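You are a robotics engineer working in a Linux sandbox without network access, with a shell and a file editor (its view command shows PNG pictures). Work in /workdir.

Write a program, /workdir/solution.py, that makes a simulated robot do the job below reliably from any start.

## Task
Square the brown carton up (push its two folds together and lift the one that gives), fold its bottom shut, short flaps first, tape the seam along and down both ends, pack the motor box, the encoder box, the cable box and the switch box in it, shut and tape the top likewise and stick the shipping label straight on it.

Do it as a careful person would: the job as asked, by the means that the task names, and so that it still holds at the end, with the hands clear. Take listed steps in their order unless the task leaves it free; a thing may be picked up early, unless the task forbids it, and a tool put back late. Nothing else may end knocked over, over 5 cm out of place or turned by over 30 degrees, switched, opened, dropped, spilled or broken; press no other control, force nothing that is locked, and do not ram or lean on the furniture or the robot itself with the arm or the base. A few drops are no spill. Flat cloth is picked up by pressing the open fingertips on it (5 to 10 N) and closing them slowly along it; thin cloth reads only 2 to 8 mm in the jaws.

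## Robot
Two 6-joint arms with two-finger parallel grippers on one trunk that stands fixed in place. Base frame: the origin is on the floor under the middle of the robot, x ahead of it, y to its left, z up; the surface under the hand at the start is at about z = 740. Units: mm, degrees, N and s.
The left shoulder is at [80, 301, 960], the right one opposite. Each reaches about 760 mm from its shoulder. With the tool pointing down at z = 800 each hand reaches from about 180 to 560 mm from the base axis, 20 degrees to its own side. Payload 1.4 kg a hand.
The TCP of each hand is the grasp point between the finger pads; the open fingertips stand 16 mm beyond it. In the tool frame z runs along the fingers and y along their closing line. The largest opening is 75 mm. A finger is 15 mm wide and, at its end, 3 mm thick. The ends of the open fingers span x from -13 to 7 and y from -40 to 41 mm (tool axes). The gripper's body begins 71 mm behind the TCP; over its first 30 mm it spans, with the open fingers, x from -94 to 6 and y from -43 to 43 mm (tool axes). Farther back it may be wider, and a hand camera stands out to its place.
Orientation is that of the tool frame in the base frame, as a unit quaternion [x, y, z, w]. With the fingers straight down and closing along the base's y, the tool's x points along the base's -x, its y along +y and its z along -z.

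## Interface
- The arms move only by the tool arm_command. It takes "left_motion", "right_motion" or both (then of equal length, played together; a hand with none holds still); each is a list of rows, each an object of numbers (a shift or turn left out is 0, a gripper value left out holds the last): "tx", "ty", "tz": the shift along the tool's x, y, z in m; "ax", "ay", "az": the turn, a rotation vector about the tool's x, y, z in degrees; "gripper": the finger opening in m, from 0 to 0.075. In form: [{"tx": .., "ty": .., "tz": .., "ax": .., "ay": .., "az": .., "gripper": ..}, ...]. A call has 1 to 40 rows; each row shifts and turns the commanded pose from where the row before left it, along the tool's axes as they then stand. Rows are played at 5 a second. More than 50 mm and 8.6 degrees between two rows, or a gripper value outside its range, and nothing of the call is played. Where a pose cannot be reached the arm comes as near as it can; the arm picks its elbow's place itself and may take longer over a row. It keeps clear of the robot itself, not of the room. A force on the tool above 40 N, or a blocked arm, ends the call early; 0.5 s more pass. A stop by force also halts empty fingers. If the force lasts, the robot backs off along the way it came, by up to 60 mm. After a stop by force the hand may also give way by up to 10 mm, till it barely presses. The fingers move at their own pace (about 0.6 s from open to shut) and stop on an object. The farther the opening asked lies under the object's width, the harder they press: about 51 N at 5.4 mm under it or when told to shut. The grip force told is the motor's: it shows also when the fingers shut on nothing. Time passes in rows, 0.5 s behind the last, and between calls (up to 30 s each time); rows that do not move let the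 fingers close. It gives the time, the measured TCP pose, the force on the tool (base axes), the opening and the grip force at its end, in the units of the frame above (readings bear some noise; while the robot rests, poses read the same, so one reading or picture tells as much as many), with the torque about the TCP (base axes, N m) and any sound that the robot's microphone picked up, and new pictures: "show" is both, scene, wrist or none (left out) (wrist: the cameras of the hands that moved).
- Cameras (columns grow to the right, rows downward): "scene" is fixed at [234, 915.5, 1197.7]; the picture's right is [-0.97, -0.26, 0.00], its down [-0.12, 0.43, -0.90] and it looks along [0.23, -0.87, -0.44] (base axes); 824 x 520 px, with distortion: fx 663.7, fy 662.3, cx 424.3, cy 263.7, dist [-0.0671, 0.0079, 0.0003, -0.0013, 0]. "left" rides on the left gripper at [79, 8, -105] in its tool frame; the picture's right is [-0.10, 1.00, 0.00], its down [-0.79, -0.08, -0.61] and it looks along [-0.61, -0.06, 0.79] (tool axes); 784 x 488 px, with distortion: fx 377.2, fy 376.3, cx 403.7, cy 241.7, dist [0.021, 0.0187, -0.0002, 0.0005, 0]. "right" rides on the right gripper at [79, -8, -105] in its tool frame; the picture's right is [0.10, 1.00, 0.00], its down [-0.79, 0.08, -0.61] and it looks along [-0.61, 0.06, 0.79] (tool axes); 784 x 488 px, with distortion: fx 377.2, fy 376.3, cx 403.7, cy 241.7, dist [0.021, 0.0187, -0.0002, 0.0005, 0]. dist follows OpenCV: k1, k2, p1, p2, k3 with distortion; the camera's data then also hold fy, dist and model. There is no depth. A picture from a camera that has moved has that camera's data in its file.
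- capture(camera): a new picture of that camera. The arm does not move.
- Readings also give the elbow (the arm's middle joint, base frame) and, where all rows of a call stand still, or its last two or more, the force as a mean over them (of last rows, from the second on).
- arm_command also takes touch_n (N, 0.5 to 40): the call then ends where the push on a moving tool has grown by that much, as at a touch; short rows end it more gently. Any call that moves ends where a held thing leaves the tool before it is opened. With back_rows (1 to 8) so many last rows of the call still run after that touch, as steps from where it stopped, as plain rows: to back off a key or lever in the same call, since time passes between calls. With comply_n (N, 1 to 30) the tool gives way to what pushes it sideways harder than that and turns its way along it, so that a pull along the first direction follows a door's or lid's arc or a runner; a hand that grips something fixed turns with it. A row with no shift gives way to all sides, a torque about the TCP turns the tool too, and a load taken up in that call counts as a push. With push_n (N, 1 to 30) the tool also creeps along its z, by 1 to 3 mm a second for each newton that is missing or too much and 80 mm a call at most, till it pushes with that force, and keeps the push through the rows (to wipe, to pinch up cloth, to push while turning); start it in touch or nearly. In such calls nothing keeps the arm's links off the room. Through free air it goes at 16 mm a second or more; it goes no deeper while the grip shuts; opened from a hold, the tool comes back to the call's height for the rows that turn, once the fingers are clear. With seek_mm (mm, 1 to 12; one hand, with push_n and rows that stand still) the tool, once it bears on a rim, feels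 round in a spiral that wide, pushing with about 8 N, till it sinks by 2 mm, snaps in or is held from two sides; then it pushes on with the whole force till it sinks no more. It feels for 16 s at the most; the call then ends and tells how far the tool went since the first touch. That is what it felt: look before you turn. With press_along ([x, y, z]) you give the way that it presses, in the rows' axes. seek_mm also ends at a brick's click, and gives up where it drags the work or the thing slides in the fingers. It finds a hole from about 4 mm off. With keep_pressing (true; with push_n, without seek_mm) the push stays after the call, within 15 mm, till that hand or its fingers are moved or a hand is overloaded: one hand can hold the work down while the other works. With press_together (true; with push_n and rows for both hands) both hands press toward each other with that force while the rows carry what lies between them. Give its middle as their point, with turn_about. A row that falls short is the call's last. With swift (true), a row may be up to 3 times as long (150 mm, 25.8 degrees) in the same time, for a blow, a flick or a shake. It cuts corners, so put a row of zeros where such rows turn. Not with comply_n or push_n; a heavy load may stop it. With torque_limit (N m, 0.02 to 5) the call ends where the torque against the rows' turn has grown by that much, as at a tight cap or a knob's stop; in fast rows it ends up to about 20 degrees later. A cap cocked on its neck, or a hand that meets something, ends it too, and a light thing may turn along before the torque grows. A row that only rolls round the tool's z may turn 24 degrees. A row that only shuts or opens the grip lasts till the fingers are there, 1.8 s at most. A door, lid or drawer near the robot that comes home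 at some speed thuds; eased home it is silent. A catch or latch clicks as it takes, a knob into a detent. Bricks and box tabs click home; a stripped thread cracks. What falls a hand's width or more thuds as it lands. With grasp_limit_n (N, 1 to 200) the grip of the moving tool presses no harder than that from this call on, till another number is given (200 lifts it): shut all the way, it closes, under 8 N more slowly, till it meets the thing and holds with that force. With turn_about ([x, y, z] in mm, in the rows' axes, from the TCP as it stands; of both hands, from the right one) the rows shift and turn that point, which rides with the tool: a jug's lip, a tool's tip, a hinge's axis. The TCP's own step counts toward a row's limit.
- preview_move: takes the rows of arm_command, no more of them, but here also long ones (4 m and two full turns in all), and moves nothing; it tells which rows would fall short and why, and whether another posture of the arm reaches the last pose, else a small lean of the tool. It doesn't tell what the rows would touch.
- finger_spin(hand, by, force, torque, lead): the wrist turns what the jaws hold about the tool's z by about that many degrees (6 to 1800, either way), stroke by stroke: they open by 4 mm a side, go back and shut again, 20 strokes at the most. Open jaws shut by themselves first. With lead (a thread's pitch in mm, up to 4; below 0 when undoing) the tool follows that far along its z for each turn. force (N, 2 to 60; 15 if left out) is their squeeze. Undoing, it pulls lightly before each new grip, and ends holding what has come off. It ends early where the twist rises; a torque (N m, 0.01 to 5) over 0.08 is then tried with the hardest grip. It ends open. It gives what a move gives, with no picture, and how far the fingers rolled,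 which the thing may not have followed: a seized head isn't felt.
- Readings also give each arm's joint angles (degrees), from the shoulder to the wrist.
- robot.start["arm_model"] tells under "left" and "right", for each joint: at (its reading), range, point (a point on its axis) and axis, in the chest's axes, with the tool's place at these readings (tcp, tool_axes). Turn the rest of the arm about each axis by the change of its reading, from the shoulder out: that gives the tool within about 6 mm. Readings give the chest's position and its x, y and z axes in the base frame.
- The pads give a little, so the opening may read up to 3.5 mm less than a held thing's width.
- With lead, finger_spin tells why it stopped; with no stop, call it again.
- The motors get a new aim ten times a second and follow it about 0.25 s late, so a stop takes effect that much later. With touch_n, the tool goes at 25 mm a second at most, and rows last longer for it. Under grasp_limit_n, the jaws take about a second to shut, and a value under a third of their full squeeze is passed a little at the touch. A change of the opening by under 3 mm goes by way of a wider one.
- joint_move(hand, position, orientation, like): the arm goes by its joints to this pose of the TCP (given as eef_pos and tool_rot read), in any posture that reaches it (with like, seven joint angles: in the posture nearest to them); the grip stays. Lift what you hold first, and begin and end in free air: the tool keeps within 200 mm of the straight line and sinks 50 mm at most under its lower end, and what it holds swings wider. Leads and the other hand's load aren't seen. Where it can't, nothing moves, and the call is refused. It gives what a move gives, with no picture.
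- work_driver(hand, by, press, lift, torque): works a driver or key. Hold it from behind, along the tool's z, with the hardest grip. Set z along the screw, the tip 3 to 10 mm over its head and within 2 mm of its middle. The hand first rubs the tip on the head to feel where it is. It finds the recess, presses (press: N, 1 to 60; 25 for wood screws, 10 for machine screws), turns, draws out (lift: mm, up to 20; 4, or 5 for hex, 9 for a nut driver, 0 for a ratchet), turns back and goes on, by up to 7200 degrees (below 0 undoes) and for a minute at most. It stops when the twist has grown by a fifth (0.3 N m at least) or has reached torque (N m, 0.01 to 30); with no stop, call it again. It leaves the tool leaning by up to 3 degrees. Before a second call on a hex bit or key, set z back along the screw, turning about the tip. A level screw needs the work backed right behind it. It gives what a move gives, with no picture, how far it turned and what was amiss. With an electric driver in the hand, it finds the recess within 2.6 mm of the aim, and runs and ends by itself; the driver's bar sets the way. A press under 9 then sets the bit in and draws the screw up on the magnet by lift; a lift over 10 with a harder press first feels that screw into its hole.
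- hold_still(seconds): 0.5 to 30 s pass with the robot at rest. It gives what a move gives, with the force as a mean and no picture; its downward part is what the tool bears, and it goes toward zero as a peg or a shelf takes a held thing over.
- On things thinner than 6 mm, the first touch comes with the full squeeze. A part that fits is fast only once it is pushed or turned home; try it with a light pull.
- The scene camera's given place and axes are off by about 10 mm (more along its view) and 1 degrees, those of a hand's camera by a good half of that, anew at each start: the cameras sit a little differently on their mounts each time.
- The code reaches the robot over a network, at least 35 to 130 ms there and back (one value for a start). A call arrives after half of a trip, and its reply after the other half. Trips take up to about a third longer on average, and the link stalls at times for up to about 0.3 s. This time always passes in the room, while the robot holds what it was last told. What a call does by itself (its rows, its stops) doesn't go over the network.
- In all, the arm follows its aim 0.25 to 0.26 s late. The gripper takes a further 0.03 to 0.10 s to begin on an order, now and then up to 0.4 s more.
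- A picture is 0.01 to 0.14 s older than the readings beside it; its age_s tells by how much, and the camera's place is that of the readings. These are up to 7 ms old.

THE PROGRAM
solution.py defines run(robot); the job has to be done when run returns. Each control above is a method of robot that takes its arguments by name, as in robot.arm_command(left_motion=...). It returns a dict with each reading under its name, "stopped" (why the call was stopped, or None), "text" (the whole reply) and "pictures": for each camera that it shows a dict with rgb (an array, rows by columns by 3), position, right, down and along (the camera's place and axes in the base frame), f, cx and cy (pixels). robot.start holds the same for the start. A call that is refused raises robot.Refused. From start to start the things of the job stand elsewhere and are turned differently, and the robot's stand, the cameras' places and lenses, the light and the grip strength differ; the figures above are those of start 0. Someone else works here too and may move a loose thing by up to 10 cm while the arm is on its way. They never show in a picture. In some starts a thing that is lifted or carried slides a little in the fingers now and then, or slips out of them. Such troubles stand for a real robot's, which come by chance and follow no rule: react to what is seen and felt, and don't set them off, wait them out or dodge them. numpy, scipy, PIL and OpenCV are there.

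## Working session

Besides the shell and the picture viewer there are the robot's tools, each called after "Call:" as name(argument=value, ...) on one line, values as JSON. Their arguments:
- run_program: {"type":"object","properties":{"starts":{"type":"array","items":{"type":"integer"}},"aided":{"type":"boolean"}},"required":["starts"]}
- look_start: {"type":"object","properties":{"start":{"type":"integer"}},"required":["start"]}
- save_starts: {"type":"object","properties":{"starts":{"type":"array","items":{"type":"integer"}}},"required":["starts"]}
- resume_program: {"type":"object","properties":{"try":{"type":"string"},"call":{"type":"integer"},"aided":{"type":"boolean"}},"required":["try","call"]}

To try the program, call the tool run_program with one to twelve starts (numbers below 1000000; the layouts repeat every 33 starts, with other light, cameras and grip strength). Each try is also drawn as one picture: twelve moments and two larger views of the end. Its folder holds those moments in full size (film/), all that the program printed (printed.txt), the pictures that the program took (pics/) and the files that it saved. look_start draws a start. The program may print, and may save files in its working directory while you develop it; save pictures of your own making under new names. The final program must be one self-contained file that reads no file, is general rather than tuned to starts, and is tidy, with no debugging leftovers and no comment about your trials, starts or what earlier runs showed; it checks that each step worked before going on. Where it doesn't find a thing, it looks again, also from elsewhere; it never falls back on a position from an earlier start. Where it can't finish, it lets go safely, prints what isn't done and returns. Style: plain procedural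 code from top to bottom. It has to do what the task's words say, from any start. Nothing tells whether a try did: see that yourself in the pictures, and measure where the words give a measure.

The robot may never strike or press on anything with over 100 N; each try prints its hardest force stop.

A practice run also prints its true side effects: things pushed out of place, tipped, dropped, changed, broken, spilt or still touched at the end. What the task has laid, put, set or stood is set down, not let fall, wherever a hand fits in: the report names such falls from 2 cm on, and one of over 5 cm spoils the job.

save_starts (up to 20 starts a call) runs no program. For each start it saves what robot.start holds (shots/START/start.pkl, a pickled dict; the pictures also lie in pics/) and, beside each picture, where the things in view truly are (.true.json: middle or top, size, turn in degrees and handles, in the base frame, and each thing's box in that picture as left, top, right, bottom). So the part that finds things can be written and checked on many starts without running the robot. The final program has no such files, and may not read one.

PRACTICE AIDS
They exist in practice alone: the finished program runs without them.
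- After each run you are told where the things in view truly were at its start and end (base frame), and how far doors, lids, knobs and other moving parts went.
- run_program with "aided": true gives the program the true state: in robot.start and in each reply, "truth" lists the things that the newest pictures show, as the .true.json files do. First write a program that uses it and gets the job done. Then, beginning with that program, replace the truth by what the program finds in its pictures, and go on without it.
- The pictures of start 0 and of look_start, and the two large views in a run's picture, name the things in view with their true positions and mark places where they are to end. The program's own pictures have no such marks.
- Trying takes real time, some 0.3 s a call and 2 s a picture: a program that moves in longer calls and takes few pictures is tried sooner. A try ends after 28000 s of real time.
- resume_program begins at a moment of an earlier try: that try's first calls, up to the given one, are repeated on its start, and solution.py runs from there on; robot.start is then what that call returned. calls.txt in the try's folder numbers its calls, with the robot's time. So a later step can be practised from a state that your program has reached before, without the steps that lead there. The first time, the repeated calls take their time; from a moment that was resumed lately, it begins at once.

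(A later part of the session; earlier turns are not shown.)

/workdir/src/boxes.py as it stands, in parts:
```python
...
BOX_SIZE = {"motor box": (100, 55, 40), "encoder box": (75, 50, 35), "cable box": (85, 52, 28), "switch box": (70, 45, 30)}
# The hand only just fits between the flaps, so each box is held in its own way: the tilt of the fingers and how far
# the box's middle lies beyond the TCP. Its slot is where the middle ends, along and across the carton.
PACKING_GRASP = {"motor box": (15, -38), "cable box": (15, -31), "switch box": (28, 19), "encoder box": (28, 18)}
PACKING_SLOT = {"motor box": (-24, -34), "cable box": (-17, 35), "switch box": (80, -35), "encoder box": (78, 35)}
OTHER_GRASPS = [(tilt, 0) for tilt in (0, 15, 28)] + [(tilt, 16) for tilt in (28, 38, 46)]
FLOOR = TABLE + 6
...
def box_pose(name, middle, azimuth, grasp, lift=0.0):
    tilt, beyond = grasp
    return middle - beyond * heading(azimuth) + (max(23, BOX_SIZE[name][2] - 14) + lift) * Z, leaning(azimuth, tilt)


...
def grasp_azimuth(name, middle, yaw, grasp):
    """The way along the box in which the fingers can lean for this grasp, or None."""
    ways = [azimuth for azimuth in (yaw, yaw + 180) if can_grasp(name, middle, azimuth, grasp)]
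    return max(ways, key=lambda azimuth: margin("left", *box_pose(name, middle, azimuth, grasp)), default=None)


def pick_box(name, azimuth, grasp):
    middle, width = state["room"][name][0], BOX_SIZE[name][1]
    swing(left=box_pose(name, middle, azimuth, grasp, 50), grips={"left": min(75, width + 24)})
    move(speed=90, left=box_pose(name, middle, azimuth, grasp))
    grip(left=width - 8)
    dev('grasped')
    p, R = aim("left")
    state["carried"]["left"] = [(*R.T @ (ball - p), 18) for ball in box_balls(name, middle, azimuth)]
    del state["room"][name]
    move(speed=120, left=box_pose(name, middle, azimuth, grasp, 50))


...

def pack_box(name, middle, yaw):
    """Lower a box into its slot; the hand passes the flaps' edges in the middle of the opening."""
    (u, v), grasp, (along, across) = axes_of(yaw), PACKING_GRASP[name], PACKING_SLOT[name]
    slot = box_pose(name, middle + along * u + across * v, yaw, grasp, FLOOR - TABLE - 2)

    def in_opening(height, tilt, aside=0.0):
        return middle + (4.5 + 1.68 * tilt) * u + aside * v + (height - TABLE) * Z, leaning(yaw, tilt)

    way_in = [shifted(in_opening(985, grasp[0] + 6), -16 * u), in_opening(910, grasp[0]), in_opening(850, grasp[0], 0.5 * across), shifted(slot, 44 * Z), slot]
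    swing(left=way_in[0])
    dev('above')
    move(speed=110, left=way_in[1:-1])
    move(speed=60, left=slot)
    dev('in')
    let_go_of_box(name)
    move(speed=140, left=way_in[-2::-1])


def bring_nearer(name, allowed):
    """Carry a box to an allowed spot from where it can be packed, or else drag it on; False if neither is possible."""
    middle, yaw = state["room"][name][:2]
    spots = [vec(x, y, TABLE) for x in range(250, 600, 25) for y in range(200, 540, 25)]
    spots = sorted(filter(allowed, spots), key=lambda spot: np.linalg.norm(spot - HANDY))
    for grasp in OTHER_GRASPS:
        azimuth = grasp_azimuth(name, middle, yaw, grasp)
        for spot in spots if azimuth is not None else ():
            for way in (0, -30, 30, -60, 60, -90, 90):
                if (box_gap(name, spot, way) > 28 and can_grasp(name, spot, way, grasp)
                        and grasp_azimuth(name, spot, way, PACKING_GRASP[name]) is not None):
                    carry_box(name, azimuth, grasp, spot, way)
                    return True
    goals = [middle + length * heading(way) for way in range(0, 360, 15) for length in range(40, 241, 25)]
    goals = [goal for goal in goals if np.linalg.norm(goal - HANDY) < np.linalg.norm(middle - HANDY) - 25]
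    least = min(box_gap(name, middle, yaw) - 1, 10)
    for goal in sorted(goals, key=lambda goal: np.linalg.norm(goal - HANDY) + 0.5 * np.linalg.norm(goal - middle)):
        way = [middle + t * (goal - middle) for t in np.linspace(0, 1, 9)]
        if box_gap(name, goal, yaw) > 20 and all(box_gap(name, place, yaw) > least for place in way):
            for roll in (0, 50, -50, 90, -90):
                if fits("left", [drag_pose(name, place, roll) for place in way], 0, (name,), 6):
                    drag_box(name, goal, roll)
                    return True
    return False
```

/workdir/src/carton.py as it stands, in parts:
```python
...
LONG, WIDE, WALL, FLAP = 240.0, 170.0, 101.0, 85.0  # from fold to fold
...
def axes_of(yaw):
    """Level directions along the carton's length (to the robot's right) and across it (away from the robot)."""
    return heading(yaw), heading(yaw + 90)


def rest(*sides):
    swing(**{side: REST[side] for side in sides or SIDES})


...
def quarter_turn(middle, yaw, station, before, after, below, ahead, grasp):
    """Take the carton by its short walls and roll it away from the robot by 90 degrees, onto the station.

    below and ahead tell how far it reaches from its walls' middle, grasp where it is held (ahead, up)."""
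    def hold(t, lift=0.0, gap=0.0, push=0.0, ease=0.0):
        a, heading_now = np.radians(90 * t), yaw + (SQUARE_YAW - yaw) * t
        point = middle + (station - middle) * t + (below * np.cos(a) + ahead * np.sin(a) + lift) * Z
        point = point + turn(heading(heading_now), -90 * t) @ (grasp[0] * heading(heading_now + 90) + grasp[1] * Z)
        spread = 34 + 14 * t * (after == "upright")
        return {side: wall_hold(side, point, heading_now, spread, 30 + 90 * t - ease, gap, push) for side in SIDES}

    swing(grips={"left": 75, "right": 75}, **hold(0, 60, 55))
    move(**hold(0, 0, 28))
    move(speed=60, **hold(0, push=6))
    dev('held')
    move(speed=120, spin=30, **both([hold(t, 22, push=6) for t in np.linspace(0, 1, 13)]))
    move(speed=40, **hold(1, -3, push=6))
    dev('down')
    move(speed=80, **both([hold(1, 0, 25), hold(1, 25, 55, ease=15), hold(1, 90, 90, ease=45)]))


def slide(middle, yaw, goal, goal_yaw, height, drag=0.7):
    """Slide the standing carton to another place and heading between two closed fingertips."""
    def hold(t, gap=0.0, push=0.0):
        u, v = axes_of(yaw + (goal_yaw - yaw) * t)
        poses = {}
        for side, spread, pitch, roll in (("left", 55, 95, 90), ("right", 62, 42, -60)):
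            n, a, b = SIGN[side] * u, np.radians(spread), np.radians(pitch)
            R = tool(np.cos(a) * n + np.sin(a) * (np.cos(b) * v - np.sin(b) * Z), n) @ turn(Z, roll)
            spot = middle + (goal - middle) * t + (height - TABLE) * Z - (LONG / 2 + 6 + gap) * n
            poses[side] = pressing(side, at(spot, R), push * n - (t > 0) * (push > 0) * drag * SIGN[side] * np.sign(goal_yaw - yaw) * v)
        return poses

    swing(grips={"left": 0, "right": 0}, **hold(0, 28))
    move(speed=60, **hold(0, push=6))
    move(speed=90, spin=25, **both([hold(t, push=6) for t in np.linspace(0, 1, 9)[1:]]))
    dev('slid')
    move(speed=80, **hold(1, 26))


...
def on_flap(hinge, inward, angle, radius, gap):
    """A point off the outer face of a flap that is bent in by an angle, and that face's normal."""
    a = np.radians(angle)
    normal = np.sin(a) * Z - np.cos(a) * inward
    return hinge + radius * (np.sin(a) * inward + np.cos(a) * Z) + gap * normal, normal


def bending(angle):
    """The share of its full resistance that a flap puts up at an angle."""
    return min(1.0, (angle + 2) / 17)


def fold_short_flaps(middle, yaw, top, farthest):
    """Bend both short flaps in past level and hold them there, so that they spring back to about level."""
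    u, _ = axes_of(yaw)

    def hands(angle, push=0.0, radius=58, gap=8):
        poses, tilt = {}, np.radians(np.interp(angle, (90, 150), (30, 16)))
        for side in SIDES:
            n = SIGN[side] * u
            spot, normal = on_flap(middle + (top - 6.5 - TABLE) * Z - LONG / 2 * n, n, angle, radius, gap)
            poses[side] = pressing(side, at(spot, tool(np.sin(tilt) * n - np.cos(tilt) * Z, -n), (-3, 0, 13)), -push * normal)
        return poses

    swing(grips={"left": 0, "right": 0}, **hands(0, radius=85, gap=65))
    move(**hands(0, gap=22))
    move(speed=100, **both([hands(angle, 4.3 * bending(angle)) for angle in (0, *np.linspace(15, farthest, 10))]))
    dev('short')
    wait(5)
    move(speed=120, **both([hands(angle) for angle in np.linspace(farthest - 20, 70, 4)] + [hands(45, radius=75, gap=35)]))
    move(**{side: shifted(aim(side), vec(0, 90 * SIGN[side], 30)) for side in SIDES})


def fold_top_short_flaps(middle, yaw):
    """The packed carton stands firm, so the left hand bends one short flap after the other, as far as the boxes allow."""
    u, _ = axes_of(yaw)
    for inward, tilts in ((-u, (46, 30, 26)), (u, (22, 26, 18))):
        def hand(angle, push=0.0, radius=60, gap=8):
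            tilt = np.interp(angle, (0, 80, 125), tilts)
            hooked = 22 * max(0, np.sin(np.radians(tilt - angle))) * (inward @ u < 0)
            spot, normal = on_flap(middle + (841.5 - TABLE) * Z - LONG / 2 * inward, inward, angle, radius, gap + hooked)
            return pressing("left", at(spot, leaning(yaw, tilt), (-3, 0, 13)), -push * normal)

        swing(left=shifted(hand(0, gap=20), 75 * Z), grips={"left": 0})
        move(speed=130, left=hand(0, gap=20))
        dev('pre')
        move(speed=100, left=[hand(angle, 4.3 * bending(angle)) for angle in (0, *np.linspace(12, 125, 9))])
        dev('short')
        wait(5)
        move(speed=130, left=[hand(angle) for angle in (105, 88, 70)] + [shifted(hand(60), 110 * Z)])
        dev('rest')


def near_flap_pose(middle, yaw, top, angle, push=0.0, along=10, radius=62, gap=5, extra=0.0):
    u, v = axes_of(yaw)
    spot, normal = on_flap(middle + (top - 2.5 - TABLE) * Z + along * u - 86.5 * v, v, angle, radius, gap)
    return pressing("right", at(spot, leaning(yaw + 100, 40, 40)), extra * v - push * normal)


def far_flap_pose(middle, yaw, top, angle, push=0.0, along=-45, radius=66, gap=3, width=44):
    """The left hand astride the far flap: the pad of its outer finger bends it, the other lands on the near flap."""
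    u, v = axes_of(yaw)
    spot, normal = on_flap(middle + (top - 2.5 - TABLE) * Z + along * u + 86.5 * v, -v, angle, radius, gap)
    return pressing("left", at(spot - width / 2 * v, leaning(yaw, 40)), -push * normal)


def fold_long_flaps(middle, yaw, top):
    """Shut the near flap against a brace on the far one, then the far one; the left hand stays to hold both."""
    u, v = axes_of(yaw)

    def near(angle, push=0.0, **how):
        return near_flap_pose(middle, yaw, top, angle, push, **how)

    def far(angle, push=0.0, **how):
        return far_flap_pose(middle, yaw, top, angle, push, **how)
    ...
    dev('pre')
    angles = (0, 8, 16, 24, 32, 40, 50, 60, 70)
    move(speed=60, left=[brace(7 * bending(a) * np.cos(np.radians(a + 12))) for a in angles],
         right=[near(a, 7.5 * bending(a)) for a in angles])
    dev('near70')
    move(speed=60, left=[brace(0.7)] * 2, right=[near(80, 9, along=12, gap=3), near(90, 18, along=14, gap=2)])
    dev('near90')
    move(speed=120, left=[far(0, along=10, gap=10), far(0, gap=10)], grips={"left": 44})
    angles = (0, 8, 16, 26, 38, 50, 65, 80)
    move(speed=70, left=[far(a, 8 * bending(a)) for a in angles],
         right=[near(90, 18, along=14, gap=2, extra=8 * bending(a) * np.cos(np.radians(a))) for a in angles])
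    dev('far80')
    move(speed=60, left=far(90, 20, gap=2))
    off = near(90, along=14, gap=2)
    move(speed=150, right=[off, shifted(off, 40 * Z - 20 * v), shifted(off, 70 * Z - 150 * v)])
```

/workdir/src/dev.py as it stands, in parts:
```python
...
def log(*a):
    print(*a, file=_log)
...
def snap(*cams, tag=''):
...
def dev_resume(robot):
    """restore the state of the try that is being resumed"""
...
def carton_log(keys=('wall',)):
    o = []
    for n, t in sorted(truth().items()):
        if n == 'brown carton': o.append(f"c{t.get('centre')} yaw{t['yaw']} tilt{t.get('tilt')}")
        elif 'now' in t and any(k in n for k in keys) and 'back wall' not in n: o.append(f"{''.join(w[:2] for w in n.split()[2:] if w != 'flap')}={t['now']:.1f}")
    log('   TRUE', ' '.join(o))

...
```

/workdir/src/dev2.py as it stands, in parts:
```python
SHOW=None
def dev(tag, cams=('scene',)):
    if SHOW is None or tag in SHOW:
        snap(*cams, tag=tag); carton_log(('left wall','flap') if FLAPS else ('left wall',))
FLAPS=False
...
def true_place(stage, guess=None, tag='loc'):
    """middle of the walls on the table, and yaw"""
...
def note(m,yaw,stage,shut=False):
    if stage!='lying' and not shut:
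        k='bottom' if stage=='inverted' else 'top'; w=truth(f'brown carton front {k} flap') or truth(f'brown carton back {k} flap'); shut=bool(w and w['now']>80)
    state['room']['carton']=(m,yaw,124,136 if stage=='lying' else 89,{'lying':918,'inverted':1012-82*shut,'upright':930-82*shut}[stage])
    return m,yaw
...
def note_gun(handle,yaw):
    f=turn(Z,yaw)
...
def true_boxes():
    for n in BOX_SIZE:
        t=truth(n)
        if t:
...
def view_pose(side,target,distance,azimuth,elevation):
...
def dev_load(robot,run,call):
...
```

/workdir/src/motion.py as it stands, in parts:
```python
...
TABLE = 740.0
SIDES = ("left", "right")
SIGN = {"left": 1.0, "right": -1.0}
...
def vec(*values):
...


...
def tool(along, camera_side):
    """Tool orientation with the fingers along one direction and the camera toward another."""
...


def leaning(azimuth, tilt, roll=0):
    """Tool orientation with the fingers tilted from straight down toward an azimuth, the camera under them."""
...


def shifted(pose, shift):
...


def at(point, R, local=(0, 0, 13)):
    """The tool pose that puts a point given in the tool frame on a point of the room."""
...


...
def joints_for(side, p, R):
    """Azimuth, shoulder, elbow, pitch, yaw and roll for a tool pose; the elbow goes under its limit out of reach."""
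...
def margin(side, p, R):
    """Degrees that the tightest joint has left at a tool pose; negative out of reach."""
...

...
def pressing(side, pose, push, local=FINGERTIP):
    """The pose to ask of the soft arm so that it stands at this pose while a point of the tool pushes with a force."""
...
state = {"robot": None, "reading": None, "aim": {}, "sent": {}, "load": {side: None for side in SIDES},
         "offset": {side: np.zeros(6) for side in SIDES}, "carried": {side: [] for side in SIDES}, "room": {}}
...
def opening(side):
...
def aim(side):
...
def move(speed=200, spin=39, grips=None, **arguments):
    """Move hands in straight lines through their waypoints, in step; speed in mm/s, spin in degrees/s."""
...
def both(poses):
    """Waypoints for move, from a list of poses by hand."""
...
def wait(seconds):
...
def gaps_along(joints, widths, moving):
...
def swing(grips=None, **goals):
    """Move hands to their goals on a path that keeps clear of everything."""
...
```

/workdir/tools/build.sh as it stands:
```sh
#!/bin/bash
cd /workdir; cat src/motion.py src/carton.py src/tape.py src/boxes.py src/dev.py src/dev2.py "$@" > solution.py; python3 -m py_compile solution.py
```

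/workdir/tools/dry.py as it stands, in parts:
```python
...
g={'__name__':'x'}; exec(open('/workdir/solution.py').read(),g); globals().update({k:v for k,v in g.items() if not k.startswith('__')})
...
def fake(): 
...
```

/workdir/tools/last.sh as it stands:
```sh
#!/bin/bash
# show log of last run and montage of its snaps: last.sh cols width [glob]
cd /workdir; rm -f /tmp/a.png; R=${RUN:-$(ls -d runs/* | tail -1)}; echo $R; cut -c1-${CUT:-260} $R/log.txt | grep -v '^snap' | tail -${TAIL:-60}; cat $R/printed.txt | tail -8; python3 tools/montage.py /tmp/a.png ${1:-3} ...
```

```bash
cd /workdir; CUT=170 TAIL=90 tools/last.sh 4 450
```

```text
runs/071_start4
47.7
   VIEW 380 -27 62 -25
   TRUE motor box [354.0, -64.0, 767.0] -42.0 3
   TRUE encoder box [475.0, -78.0, 765.0] 140.0 0
   TRUE cable box [406.0, -17.0, 760.0] 141.0 3
   TRUE switch box [436.0, -125.0, 762.0] 143.0 0
   LOW MARGIN left -2.8 [ 506.5 -141.5  983.4] [-45.6  64.5  13.5  55.9   4.8  -4.6]
#237 t=436.7 rt=28  L[ 502.2 -138.4  964.7] e[ -4.3   3.1 -18.7] F[-0.6  2.3  0.9] w0.0 
#238 t=437.8 rt=30  L[ 509.7 -148.   915.6] e[ 3.3 -6.5  7.2] F[ 7.1 -6.2  1.2] w0.0 
   TRUE c[449.0, 17.0, 792.0] yaw-39.0 tilt90 babo=90.1 bato=0.6 frbo=90.2 frto=-0.7 ribo=89.9 rito=2.1
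#240 t=441.3 rt=37  L[ 462.  -110.7  848.6] e[ 18.6 -21.6  33.4] F[ 4.4 -4.7  4.1] w0.0 
   TRUE c[417.0, 45.0, 792.0] yaw-39.0 tilt90 babo=90.1 bato=0.6 frbo=90.1 frto=-0.7 lebo=89.9 ribo=89.9 rito=34.8
#242 t=446.9 rt=46 {'seconds': 5} L[ 462.9 -110.1  847.8] e[ 19.5 -21.1  32.6] F[ 0.7 -1.6  4.1] w0.0 R[ 201.4 -517.8 1000.1] e[1.4 2.2 0.1] F[-0.8  1.   0. ] w75.1 
#243 t=449.3 rt=49  L[ 442.4  -92.7 1003.3] e[-0.3 -2.8  5.8] F[ 4.1 -3.5  1.9] w0.0 
   TRUE c[393.0, 69.0, 792.0] yaw-40.0 tilt90 babo=90.0 bato=0.6 frbo=90.1 frto=-0.7 leto=-1.4 lewa=87.8 ribo=89.8 rito=17.6
#245 t=450.9 rt=52  L[282.1  38.1 987.1] e[ 2.6 -4.2 -0.4] F[ 2.1 -3.   1.6] w0.0 
#246 t=452.1 rt=54  L[280.8  39.  912.9] e[ 1.3 -3.3  0.5] F[ 0.9 -1.4  1.7] w0.0 
   TRUE c[393.0, 69.0, 792.0] yaw-40.0 tilt90 babo=90.0 bato=0.6 frbo=90.1 frto=-0.7 lebo=89.8 leto=-1.4 lewa=87.8 ribo=89.8 rito=17.6
#248 t=455.0 rt=59  L[314.4  14.2 820.5] e[-1.7 -1.9 10.4] F[-2.8  3.4  6. ] w0.0 
   TRUE c[393.0, 69.0, 792.0] yaw-40.0 tilt90 babo=90.0 bato=0.6 frbo=90.1 frto=-0.6 lebo=89.8 leto=-0.2 lewa=87.8 ribo=89.8 rito=17.6
#250 t=460.6 rt=68 {'seconds': 5} L[314.6  14.4 820.5] e[-1.4 -1.7 10.4] F[-1.3  1.   5.4] w0.0 R[ 201.2 -518.4 1000.2] e[1.2 1.6 0.2] F[-0.9  0.1 -0.4] w75.1 
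#251 t=463.0 rt=71  L[332.6  -1.6 994.9] e[ 0.7 -1.5 -4.1] F[-1.9  2.9 -3. ] w0.0 
   TRUE c[393.0, 69.0, 792.0] yaw-40.0 tilt90 babo=90.0 bato=0.6 frbo=90.1 frto=-0.6 lebo=89.8 leto=1.3 lewa=87.8 rito=17.6
```

View /tmp/a.png

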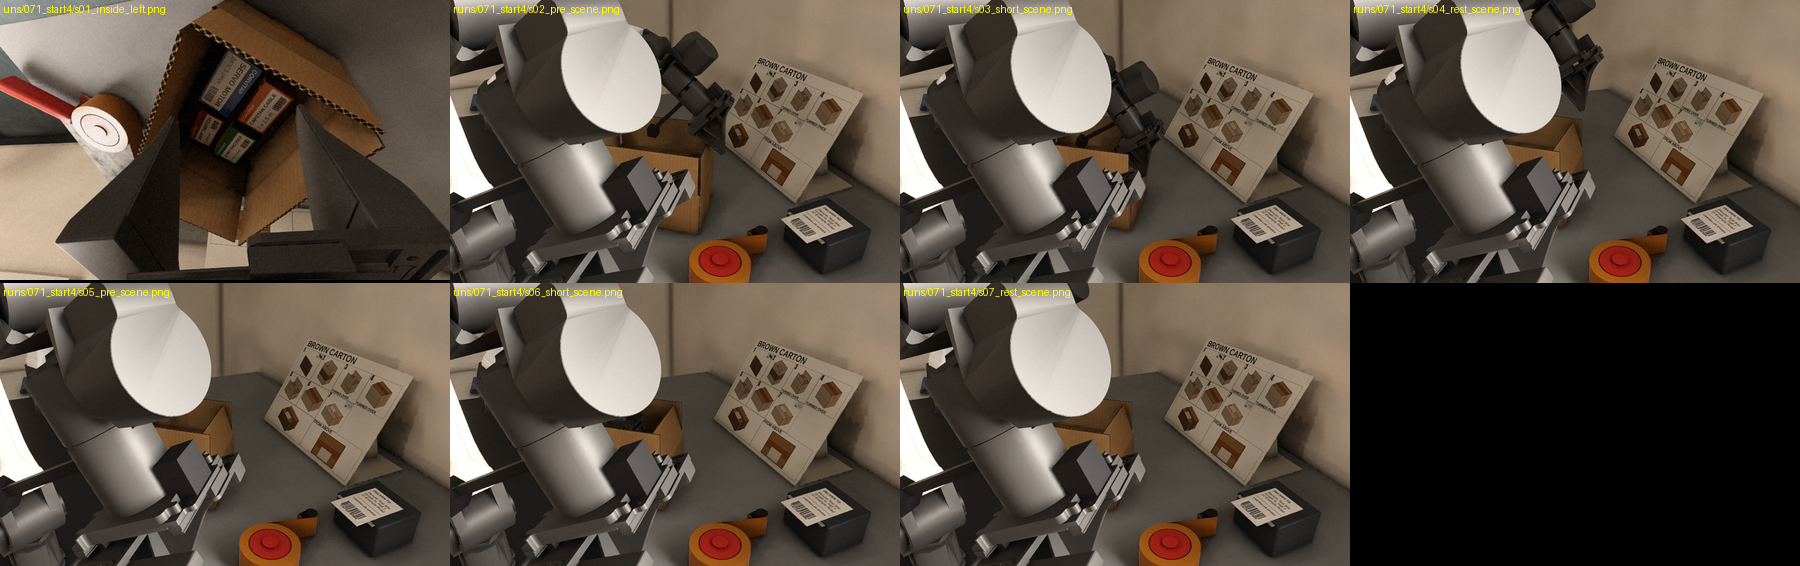

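```bash
cd /workdir; python3 - <<'E'
s=open('src/carton.py').read()
a=s.index('def fold_top_short_flaps'); b=s.index('def near_flap_pose')
s=s[:a]+s[b:]
s=s.replace("def slide(middle, yaw, goal, goal_yaw, height, drag=0.7):","def slide(middle, yaw, goal, goal_yaw, height, drag=0.7, squeeze=6):").replace("hold(0, push=6))\n    move(speed=90, spin=25, **both([hold(t, push=6)","hold(0, push=squeeze))\n    move(speed=90, spin=25, **both([hold(t, push=squeeze)")
open('src/carton.py','w').write(s)
E
cat > exp/p16.py <<'E'
def run(robot):
    global SHOW,FLAPS
    dev_load(robot,'068_start4',229); state['robot'].quiet=True; FLAPS=True; SHOW=('short','slid','near70','near90','far80')
    m,yaw=state['room']['carton'][:2]
    pack_box('encoder box',m,yaw)
    sq=vec(400,20,TABLE); ts=vec(425,0,TABLE)
    slide(m,yaw,sq,-90,822,1.5,9); note(sq,-90,'upright')
    m,yaw=true_place('upright',sq); log(m,yaw)
    state['robot'].quiet=False
    fold_short_flaps(m,yaw,848,130); dev('short')
    slide(m,yaw,ts,-42,822,1.5,9); note(ts,-42,'upright')
    m,yaw=true_place('upright',ts); log(m,yaw)
    fold_long_flaps(m,yaw,848); dev('short')
E
tools/build.sh exp/p16.py
```

```text
(no output)
```

Call:
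resume_program(try="068_start4", call=229, aided=true)

```text
start 4: the program ran to its end; ended at 503 s after 43 calls; force stops 0; side effects: spares carton front top is still touched; picture: runs/072_start4/film.png
truly, at the start (base frame, mm): brown carton middle [430.0, 105.0, 742.0], turned -90.0 degrees; motor box middle [492.0, 329.0, 760.0], turned -51.0 degrees; brown carton inside top [385.0, 105.0, 828.0], turned -90.0 degrees; encoder box middle [512.0, 459.0, 757.0], turned -89.0 degrees; cable box middle [634.0, 184.0, 754.0], turned -118.0 degrees; switch box middle [625.0, 440.0, 755.0], turned 146.0 degrees; shipping label middle [625.0, -335.0, 815.0], turned -90.0 degrees; tennis ball middle [360.0, 500.0, 777.0], turned -90.0 degrees; brown carton back bottom flap middle [336.0, -65.0, 752.0], turned to 0.0 degrees (shut 90.0, open 0.0); brown carton right bottom flap middle [340.0, -100.0, 745.0], turned to -0.0 degrees (shut 90.0, open 0.0); white dish middle [360.0, 500.0, 751.0], turned -90.0 degrees; brown carton back wall middle [430.0, -65.0, 752.0], turned to 178.0 degrees (shut 90.0, open 0.0); brown carton front bottom flap middle [336.0, 105.0, 742.0], turned to 0.0 degrees (shut 90.0, open 0.0); brown carton right wall middle [430.0, -100.0, 745.0], turned to 2.0 degrees (shut 90.0, open 0.0); blue shorts middle [26.0, 643.0, 766.0], its own corners (two of the hem, then the upper outer ends) [[76.0, 628.0, 741.0], [-6.0, 598.0, 741.0], [-17.0, 655.0, 761.0], [-9.0, 674.0, 741.0]], the middle of its top edge [-56.0, 623.0, 759.0], 28% lying open; brown carton left bottom flap middle [340.0, 140.0, 749.0], turned to 0.0 degrees (shut 90.0, open 0.0)
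truly, at the end (base frame, mm): brown carton middle [481.0, 109.0, 792.0], turned -24.0 degrees; encoder box middle [532.0, 24.0, 765.0], turned 154.0 degrees; switch box middle [503.0, -30.0, 762.0], turned 156.0 degrees; shipping label middle [625.0, -335.0, 815.0], turned -90.0 degrees; brown carton front top flap middle [478.0, 102.0, 886.0], turned to 9.3 degrees (shut 90.0, open 0.0); brown carton left top flap middle [372.0, 61.0, 850.0], turned to 74.7 degrees (shut 90.0, open 0.0); brown carton right top flap middle [519.0, -3.0, 850.0], turned to 74.7 degrees (shut 90.0, open 0.0); brown carton back top flap middle [412.0, -49.0, 886.0], turned to 1.5 degrees (shut 90.0, open 0.0); brown carton left wall middle [334.0, 78.0, 792.0], turned to 89.9 degrees (shut 90.0, open 0.0); brown carton left bottom flap middle [374.0, 61.0, 745.0], turned to 89.8 degrees (shut 90.0, open 0.0); brown carton back wall middle [411.0, -50.0, 792.0], turned to 90.1 degrees (shut 90.0, open 0.0); brown carton right wall middle [558.0, -20.0, 792.0], turned to 89.9 degrees (shut 90.0, open 0.0); brown carton right bottom flap middle [518.0, -2.0, 745.0], turned to 89.8 degrees (shut 90.0, open 0.0); red tape gun middle [399.0, -363.0, 769.0], turned 49.0 degrees; leaflet middle [799.0, 20.0, 873.0], turned -90.0 degrees; label feeder middle [651.0, -335.0, 777.0], turned -90.0 degrees
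truly, parts that move: brown carton back bottom flap turns from 90 (shut) to 0 (open) degrees: 0 at the start, 0 to 90.1 on the way, 90 at the end; brown carton right bottom flap turns from 90 (shut) to 0 (open) degrees: -0 at the start, -0 to 89.9 on the way, 89.8 at the end; brown carton back wall turns from 90 (shut) to 0 (open) degrees: 178 at the start, 90.1 to 178 on the way, 90.1 at the end; brown carton front bottom flap turns from 90 (shut) to 0 (open) degrees: 0 at the start, 0 to 90.1 on the way, 90 at the end; brown carton right wall turns from 90 (shut) to 0 (open) degrees: 2 at the start, 2 to 89.9 on the way, 89.9 at the end; brown carton left bottom flap turns from 90 (shut) to 0 (open) degrees: 0 at the start, 0 to 89.8 on the way, 89.8 at the end; brown carton right top flap turns from 90 (shut) to 0 (open) degrees: 1.4 at the start, 1.4 to 123.8 on the way, 74.7 at the end; brown carton back top flap turns from 90 (shut) to 0 (open) degrees: 0.6 at the start, 0.2 to 8.9 on the way, 1.5 at the end
```

```bash
cd /workdir; CUT=190 TAIL=90 tools/last.sh 4 450
```

```text
runs/072_start4
   PLAN slide 0.6s gap 16 l:platform ends 42 l:carton, 16 l:platform
   TRUE c[491.0, 18.0, 792.0] yaw-89.0 tilt90 babo=90.0 bato=0.6 frto=-0.7 leto=-1.3 ribo=89.9 rito=1.5
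   TRUE c[490.0, 17.0, 792.0] yaw-90.0 tilt90 bato=0.6 frto=-0.7 lebo=89.8 leto=-1.3 lewa=87.8 ribo=89.9 rito=1.5
[403.  17. 740.] -90.0
#244 t=451.3 rt=61  L[401.6 207.4 936.5] e[-1.4 -3.7  0.2] F[-1.2 -0.9  0. ] w0.0 R[ 403.8 -176.4  937.8] e[0.8 0.7 1.5] F[-4.1  0.2 -0.9] w0.0 
#245 t=452.2 rt=63  L[404.6 164.8 913.5] e[ 1.6 -3.2  4.2] F[ 2.  -0.4  0.5] w0.0 R[ 407.8 -132.   913.8] e[4.8 2.1 4.6] F[-1.2 -0.3  0.5] w0.0 
#246 t=455.2 rt=70  L[407.1  92.9 825.1] e[ 14.3 -22.4  15.2] F[-0.5 -2.3  3.5] w0.0 R[403.1 -64.8 823.1] e[10.4 17.9 14.4] F[-2.7  1.1  1.5] w0.0 
   TRUE c[490.0, 17.0, 792.0] yaw-90.0 tilt90 babo=90.0 bato=0.2 frbo=90.1 lebo=89.8 leto=125.3 lewa=87.8 ribo=89.8 rito=123.7
#248 t=460.9 rt=86 {'seconds': 5} L[406.9  93.  824.4] e[ 14.1 -22.3  14.5] F[-0.6 -1.   3.7] w0.0 R[403.5 -64.5 823.1] e[10.7 18.2 14.4] F[-0.5  0.6  2.6] w0.0 
#249 t=463.0 rt=90  L[403.4 114.5 926.1] e[ 0.4 -3.3 -2.9] F[-1.4  0.4 -1.5] w0.0 R[403.7 -83.2 927. ] e[ 0.7  0.7 -2.1] F[-1.4  0.1 -1.1] w0.0 
#250 t=464.2 rt=92  L[403.6 206.9 955.8] e[ 0.6 -0.9 -3.2] F[-3.6 -0.8 -2.7] w0.0 R[ 404.1 -174.2  956.8] e[ 1.1 -0.3 -2.2] F[-3.6  0.  -2. ] w0.0 
   TRUE c[490.0, 17.0, 792.0] yaw-90.0 tilt90 bato=0.2 frto=-0.6 lebo=89.8 leto=74.0 lewa=87.8 ribo=89.8 rito=72.9
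#252 t=468.1 rt=98  L[406.6 174.5 834.7] e[ 2.7 -4.   2.1] F[-1.8 -1.3  1.3] w0.0 R[ 395.4 -141.3  830.5] e[0.9 1.8 0.8] F[ 0.5 -0.7 -1.8] w0.0 
#253 t=469.9 rt=100  L[406.8 146.8 840.7] e[ 4.9 27.3 -7.4] F[-0.8 11.9  4.2] w0.0 R[ 394.6 -115.2  835.6] e[  9.1 -33.5 -14.7] F[ -3.1 -11.1   0.5] w0.0 
#254 t=473.8 rt=111  L[336.1  85.6 838. ] e[-27.8  21.5 -36.6] F[-4.8  7.5  2.6] w0.0 R[524.6 -97.9 832.8] e[ 48.1 -35.1  -3.8] F[ 0.1 -8.6  0.3] w0.0 
   TRUE c[488.0, 63.0, 792.0] yaw-43.0 tilt90 bato=0.2 frbo=90.0 frto=-0.6 lebo=89.8 leto=73.9 lewa=87.8 ribo=89.8 rito=72.9
#256 t=475.6 rt=116  L[309.6 103.  832.6] e[ 2.5 -4.4  0. ] F[ 1.7 -0.5  0.3] w0.0 R[ 539.5 -112.8  831.5] e[ 2.7 -0.7  1.8] F[-7.4 -0.3  1.5] w0.0 
#257 t=481.9 rt=127  L[ 315.8  204.9 1043.7] e[ 0.4 -2.2 -2.8] F[-0.2  2.  -1.1] w74.9 R[ 317.  -206.2 1050.2] e[1.6 0.9 3.6] F[1.9 0.5 1.7] w75.1 
   TRUE c[486.0, 64.0, 792.0] yaw-43.0 tilt90 babo=90.0 bato=0.2 frto=-0.6 lebo=89.8 leto=73.9 lewa=87.8 ribo=89.8 rito=72.8
[426.7   0.4 740. ] -43.0
#261 t=484.8 rt=133  L[481.4  56.5 990.5] e[-0.  -0.2 -0. ] F[-1.9  1.6 -0.5] w59.8 R[ 337.5 -112.3  959.2] e[1.1 1.  3.8] F[-2.5 -0.9 -1.1] w0.0 
#262 t=486.0 rt=135  L[484.2  53.2 905.3] e[ 2.8 -3.4  4.9] F[ 3.3 -1.3  1.1] w59.8 R[358.6 -90.4 921.9] e[1.8 0.9 4.5] F[ 0.1 -1.6  0.8] w0.0 
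#263 t=490.1 rt=144  L[481.7  60.3 896.8] e[17.6 21.8 -2.9] F[ 2.6  3.9 -2.3] w60.1 R[395.7 -57.9 869.7] e[ -3.6 -11.8  12.4] F[-6.8 -9.1  7.6] w0.0 
   TRUE c[499.0, 91.0, 792.0] yaw-37.0 tilt90 babo=90.0 bato=6.2 frto=6.4 lebo=89.7 leto=74.1 lewa=89.3 ribo=89.7 rito=73.1
#265 t=492.7 rt=152  L[482.2  60.3 897.6] e[16.9 20.6 -2.3] F[ 4.   3.6 -2. ] w60.3 R[395.3 -60.4 848.9] e[44.6 28.  64.6] F[-8.4 -9.2 23.8] w0.0 
   TRUE c[500.0, 92.0, 792.0] yaw-36.0 tilt90 babo=90.0 bato=8.7 frto=8.2 lebo=89.7 leto=74.0 lewa=89.9 ribo=89.7 rito=73.5
#267 t=494.4 rt=159  L[457.2  96.6 926.5] e[18.7  5.4  5.1] F[ 4.  -0.1  0.2] w44.5 
#268 t=498.2 rt=167  L[442.5  88.  904.9] e[90.5 31.7 71.4] F[ 0.2 14.2 17.9] w45.5 R[405.5 -66.1 831.7] e[46.9 17.1 44.6] F[-2.5 -5.5 13.9] w0.0 
   TRUE c[481.0, 109.0, 792.0] yaw-24.0 tilt90 babo=90.0 bato=8.9 frto=9.0 lebo=89.7 leto=74.4 lewa=89.9 ribo=89.7 rito=74.2
#270 t=500.4 rt=174  L[439.5  92.4 893.5] e[136.3 -11.1 111.8] F[-6.3 13.3 33.1] w45.7 
#271 t=503.2 rt=180  R[ 315.7 -141.   931.2] e[2.4 2.8 3.7] F[2.5 2.1 1. ] w0.0 
   TRUE c[481.0, 109.0, 792.0] yaw-24.0 tilt90 bato=1.5 frto=9.3 lebo=89.8 leto=74.7 lewa=89.9 ribo=89.8 rito=74.7
```

View /tmp/a.png

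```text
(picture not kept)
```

```bash
cd /workdir; grep -h "fold_short_flaps" exp/p[0-9]*.py | head -5
python3 - <<'E'
s=open('/workdir/src/carton.py').read()
a=s.index('def fold_short_flaps'); b=s.index('def near_flap_pose')
s=s[:a]+'''def fold_short_flaps(middle, yaw, top, packed):
    """Bend the short flaps far in and hold them, so that they spring back to about level; boxes stop the right one early."""
    u, _ = axes_of(yaw)

    def hands(angle, push=0.0, radius=58, gap=8):
        poses = {}
        for side in SIDES:
            n, own = SIGN[side] * u, min(angle, 107) if packed and side == "right" else angle
            tilt = np.radians(np.interp(own, (90, 150), (30, 16)))
            spot, normal = on_flap(middle + (top - 6.5 - TABLE) * Z - LONG / 2 * n, n, own, radius, gap)
            poses[side] = pressing(side, at(spot, tool(np.sin(tilt) * n - np.cos(tilt) * Z, -n), (-3, 0, 13)),
                                   -push * normal - 5 * (own < angle and push > 0) * Z)
        return poses

    swing(grips={"left": 0, "right": 0}, **hands(0, radius=85, gap=65))
    move(**hands(0, gap=22))
    move(speed=100, **both([hands(angle, 4.3 * bending(angle)) for angle in (0, *np.linspace(15, 154, 10))]))
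    dev('short')
    wait(5)
    move(speed=120, **both([hands(angle) for angle in (134, 112, 90, 70)] + [hands(45, radius=75, gap=35)]))
    move(**{side: shifted(aim(side), vec(0, 90 * SIGN[side], 30)) for side in SIDES})


'''+s[b:]
a=s.index('def fold_long_flaps'); b=s.index("    angles = (0, 8, 16, 26, 38")
s=s[:a]+'''def fold_long_flaps(middle, yaw, top, packed):
    """Shut the near flap, then the far one; the left hand stays to hold both.

    While the near one is pushed, the left hand braces the empty carton at its far flap. On the packed carton it
    presses the right short flap, which would stand in the way, down on the boxes."""
    u, v = axes_of(yaw)

    def near(angle, push=0.0, **how):
        return near_flap_pose(middle, yaw, top, angle, push, **how)

    def far(angle, push=0.0, **how):
        return far_flap_pose(middle, yaw, top, angle, push, **how)

    def brace(push=0.0, radius=45, gap=3):
        return far(0, push, along=10, radius=radius, gap=gap, width=60)

    def hold_down(angle, push=0.0, gap=5):
        spot, _ = on_flap(middle + (top - 6.5 - TABLE) * Z + LONG / 2 * u + 33 * v, -u, angle, 62, gap)
        return pressing("left", at(spot, leaning(yaw, 29), (-3, 0, 13)), -push * Z)

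    angles = (0, 8, 16, 24, 32, 40, 50, 60, 70, 80, 90)
    if packed:
        swing(grips={"left": 0, "right": 0}, left=shifted(hold_down(60), 85 * Z), right=near(0, radius=100, gap=50))
        move(speed=130, left=hold_down(60, gap=20), right=near(0, gap=20))
        move(speed=70, left=[hold_down(70, 2), hold_down(90, 4), hold_down(106, 17)])
        braces = [aim("left")] * len(angles)
    else:
        swing(grips={"left": 60, "right": 0}, left=brace(radius=135, gap=22), right=near(0, radius=100, gap=50))
        move(left=brace(gap=22), right=near(0, gap=20))
        braces = [brace(max(7 * bending(a) * np.cos(np.radians(a + 12)), 0.7)) for a in angles]
    dev('pre')
    pushes = [near(a, 7.5 * bending(a)) for a in angles[:-2]] + [near(80, 9, along=12, gap=3), near(90, 18, along=14, gap=2)]
    move(speed=60, left=braces, right=pushes)
    dev('near90')
    if packed:
        move(speed=130, left=[hold_down(95), shifted(hold_down(90), 110 * Z)])
        move(left=[far(0, radius=125, gap=12), far(0, gap=10)], grips={"left": 44})
    else:
        move(speed=120, left=[far(0, along=10, gap=10), far(0, gap=10)], grips={"left": 44})
'''+s[b:]
open('/workdir/src/carton.py','w').write(s)

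s=open('/workdir/src/boxes.py').read()
a=s.index("# The hand only just"); b=s.index("OTHER_GRASPS")
s=s[:a]+'''# A grasp is the tilt of the fingers and how far the box's middle lies beyond the TCP.
# The boxes go into two stacks at the right end, which leaves the left short flap room to be bent far in.
PACKING_GRASPS = [(28, -10), (20, 14)]
STACKED_ON = {"motor box": None, "cable box": None, "switch box": "motor box", "encoder box": "cable box"}
STACK_ALONG, STACK_ACROSS = 46, {"motor box": -34, "cable box": 35}
'''+s[b:]
a=s.index("def pack_box"); b=s.index("    swing(left=way_in[0])")
s=s[:a]+'''def pack_box(name, grasp, middle, yaw):
    """Lower the held box onto its stack; the hand passes the flaps' edges in the middle of the opening."""
    (u, v), under = axes_of(yaw), STACKED_ON[name]
    across, floor = STACK_ACROSS[under or name], FLOOR + (BOX_SIZE[under][2] if under else 0)
    slot = box_pose(name, middle + STACK_ALONG * u + across * v, yaw, grasp, floor - TABLE - 5)

    def in_opening(height, tilt, aside=0.0):
        return middle + (4.5 + 1.68 * tilt) * u + aside * v + (height - TABLE) * Z, leaning(yaw, tilt)

    way_in = [shifted(in_opening(985, grasp[0] + 6), -16 * u), in_opening(910, grasp[0]),
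              in_opening(865, grasp[0], 0.6 * across), shifted(slot, 30 * Z), slot]
'''+s[b:]
s=s.replace("and grasp_azimuth(name, spot, way, PACKING_GRASP[name]) is not None):","and packing_grasp(name, spot, way)):")
s=s.replace("def pick_box(",'''def packing_grasp(name, middle, yaw):
    for grasp in PACKING_GRASPS:
        azimuth = grasp_azimuth(name, middle, yaw, grasp)
        if azimuth is not None:
            return azimuth, grasp
    return None


def pick_box(''')
open('/workdir/src/boxes.py','w').write(s)
E
cat > exp/p17.py <<'E'
def run(robot):
    global SHOW,FLAPS
    dev_resume(robot); state['robot'].quiet=True; FLAPS=True; SHOW=()
    note_gun(vec(351,-445,TABLE),49)
    m,yaw=state['room']['carton'][:2]
    sq=vec(400,20,TABLE); ts=vec(425,0,TABLE)
    slide(m,yaw,ts,-42,822); note(ts,-42,'upright')
    m,yaw=true_place('upright',ts); log(m,yaw)
    def see():
        swing(left=view_pose('left',vec(520,300,750),400,0,56),grips={'left':75}); snap('left',tag='boxes'); true_boxes()
    swing(right=(vec(200,-520,1000),leaning(-40,25)))
    for n in STACKED_ON:
        for k in range(4):
            see(); g=packing_grasp(n,*state['room'][n][:2]); log('PACK',n,g)
            if g: break
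            log(bring_nearer(n,lambda p:p[1]>250),state['room'][n])
        pick_box(n,*g); state['robot'].quiet=False
        pack_box(n,g[1],m,yaw); state['robot'].quiet=True
    swing(left=view_pose('left',m+10*Z,380,-42,70),grips={'left':75}); snap('left',tag='inside'); true_boxes(); carton_log(('xx',))
E
tools/build.sh exp/p17.py
cat > /tmp/d5.py <<'E'
exec(open('/workdir/tools/dry.py').read())
g['log']=lambda *a:None
rec={}; tag=['']
_p=g['play']
def play2(paths,grips=None,**o):
    sw=sys._getframe(1).f_code.co_name=='swing'; n=1 if sw else len(next(iter(paths.values())))
    J={s:np.array([joints_for(s,*p) for p in (paths[s][-n:] if s in paths else [aim(s)]*n)]) for s in SIDES}
    W={s:np.full(n,(grips or {}).get(s,opening(s))) for s in SIDES}
    keep=state['room']; state['room']={}
    for s in paths:
        G=gaps_along(J,W,[s]).min(0); m=min(margin(s,*p) for p in paths[s][-n:]); k=tag[0]+' '+s[0]; rec[k]=np.minimum(rec.get(k,999),[m,*G])
    state['room']=keep
    return _p(paths,grips,**o)
g['play']=play2; g['check_reach']=lambda *a:None; g['pressing']=lambda s,p,*a:p
def T(t): tag[0]=t
for ts,yaw in (((425,0),-42),):
    f=fake(); ts=vec(*ts,TABLE); room=state['room']; room.clear(); rec.clear(); print(ts,yaw)
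    room['carton']=(ts,yaw,124,89,930)
    for gr in PACKING_GRASPS:
      for n in STACKED_ON: T(f'pack{gr[0]}'); rest(); pack_box(n,gr,ts,yaw)
    T('short'); room.clear(); fold_short_flaps(vec(400,20,TABLE),-90,848,True)
    for top in (930,848):
        room['carton']=(ts,yaw,124,89,top+82); T('');rest()
        T(f'long{top}'); fold_long_flaps(ts,yaw,top,top<900); room['carton']=(ts,yaw,124,89,top)
    print('  '.join(f'{k}: margin {v[0]:.0f} arms {v[1]:.0f} plat {v[3]:.0f}\n' for k,v in rec.items()))
E
python3 /tmp/d5.py
```

```text
    fold_short_flaps(m,yaw,848,130); dev('short')
    fold_short_flaps(m,yaw,930,151)
[425.   0. 740.] -42
pack28 l: margin 15 arms 216 plat 76
  pack28 r: margin 14 arms 498 plat 117
  pack20 l: margin 15 arms 218 plat 74
  pack20 r: margin 14 arms 498 plat 117
  short l: margin 19 arms 33 plat 99
  short r: margin 21 arms 33 plat 99
   l: margin 15 arms 498 plat 117
   r: margin 14 arms 498 plat 117
  long930 l: margin 30 arms 19 plat 104
  long930 r: margin 38 arms 19 plat 109
  long848 l: margin 25 arms -12 plat 84
  long848 r: margin 41 arms -8 plat 67
```

```bash
cd /workdir; cat > /tmp/d8.py <<'E'
exec(open('/workdir/tools/dry.py').read())
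f=fake(); g['pressing']=lambda s,p,*a:p
m=vec(425,0,TABLE); yaw=-42; top=848; u,v=axes_of(yaw)
def hd(angle,tilt,acr,daz=0,roll=0):
    spot,_=on_flap(m+(top-6.5-TABLE)*Z+120*u+acr*v,-u,angle,62,5); return at(spot,leaning(yaw+daz,tilt,roll),(-3,0,13))
def near(a,along,daz,tilt,roll):
    spot,n=on_flap(m+(top-2.5-TABLE)*Z+along*u-86.5*v,v,a,62,4); return at(spot,leaning(yaw+daz,tilt,roll))
def gap(Ls,Rs,w=0):
    J={'left':np.array([joints_for('left',*p) for p in Ls]),'right':np.array([joints_for('right',*p) for p in Rs])}
    return gaps_along(J,{'left':np.full(len(Ls),w),'right':np.zeros(len(Ls))},['right'])
A=(0,30,50,70,90)
for along in (12,40,65):
  for daz,tilt,roll in ((100,40,40),(100,48,40),(100,48,20),(100,52,0),(90,52,0),(110,52,40)):
    Rs=[near(a,along,daz,tilt,roll) for a in A]
    G=gap([hd(106,29,33)]*5,Rs); G2=gap([shifted(hd(90,29,33),h*Z) for h in (0,40,80,110)],[Rs[-1]]*4)
    F=[far_flap_pose(m,yaw,top,a) for a in (0,30,60,90)]; G3=gap(F,[Rs[-1]]*4,44)
    cam=[(p+R@vec(84,0,-112)-m)@np.array([u,v,Z]).T+vec(0,0,TABLE-top) for p,R in (Rs[0],Rs[-1])]
    print(along,daz,tilt,roll,'arms',G[:,0].round(),G2[:,0].round(),G3[:,0].round(),'plat',G[:,2].min().round(),'marg',round(min(margin('right',*p) for p in Rs)),cam[1].round())
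E
python3 /tmp/d8.py
```

```text
12 100 40 40 arms [65. 34. 14.  0. -8.] [-5. -7.  5. 11.] [70. 51. 35. 25.] plat 98.0 marg 54 [ -19. -162.   56.]
12 100 48 40 arms [68. 38. 20.  8.  4.] [ 7.  9. 28. 38.] [84. 63. 45. 35.] plat 85.0 marg 46 [ -18. -168.   37.]
12 100 48 20 arms [68. 37. 18.  7.  1.] [ 3.  6. 20. 31.] [66. 41. 25. 25.] plat 95.0 marg 46 [   9. -173.   26.]
12 100 52 0 arms [69. 38. 21. 10.  5.] [ 9. 17. 33. 45.] [70. 39. 13.  8.] plat 107.0 marg 40 [  38. -172.   12.]
12 90 52 0 arms [69. 38. 21. 11.  6.] [10. 19. 33. 47.] [64. 33.  7.  1.] plat 92.0 marg 37 [  12. -175.   12.]
12 110 52 40 arms [68. 37. 19.  7.  3.] [ 7. 12. 33. 42.] [89. 68. 52. 42.] plat 96.0 marg 48 [   9. -173.   28.]
40 100 40 40 arms [62. 30. 12. -3. -4.] [-11.   0.  13.  19.] [94. 74. 57. 48.] plat 105.0 marg 58 [   9. -162.   56.]
40 100 48 40 arms [68. 36. 20.  9.  7.] [ 5. 16. 36. 42.] [106.  84.  67.  57.] plat 104.0 marg 49 [  10. -168.   37.]
40 100 48 20 arms [67. 35. 19.  6.  3.] [ 4.  9. 27. 36.] [84. 63. 52. 49.] plat 107.0 marg 49 [  37. -173.   26.]
40 100 52 0 arms [70. 38. 21. 10.  9.] [10. 22. 37. 49.] [81. 54. 34. 32.] plat 108.0 marg 43 [  66. -172.   12.]
40 90 52 0 arms [70. 38. 22. 11. 10.] [11. 19. 33. 48.] [75. 48. 27. 25.] plat 108.0 marg 40 [  40. -175.   12.]
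40 110 52 40 arms [68. 36. 19.  8.  7.] [ 7. 20. 39. 45.] [110.  93.  77.  69.] plat 106.0 marg 52 [  37. -173.   28.]
65 100 40 40 arms [62. 30. 12.  5. -0.] [-6.  8. 24. 32.] [114.  95.  78.  71.] plat 105.0 marg 61 [  34. -162.   56.]
65 100 48 40 arms [68. 38. 21. 14. 14.] [10. 21. 41. 48.] [125. 105.  87.  78.] plat 107.0 marg 53 [  35. -168.   37.]
65 100 48 20 arms [67. 36. 17.  8.  3.] [ 7. 14. 36. 42.] [103.  85.  76.  73.] plat 107.0 marg 52 [  62. -173.   26.]
65 100 52 0 arms [70. 39. 22. 13.  9.] [14. 26. 41. 52.] [96. 72. 56. 55.] plat 108.0 marg 46 [  91. -172.   12.]
65 90 52 0 arms [70. 40. 24. 13. 11.] [12. 22. 36. 51.] [89. 66. 50. 49.] plat 108.0 marg 42 [  65. -175.   12.]
65 110 52 40 arms [68. 38. 21. 15. 15.] [14. 26. 45. 53.] [130. 114. 100.  92.] plat 106.0 marg 50 [  62. -173.   28.]
```

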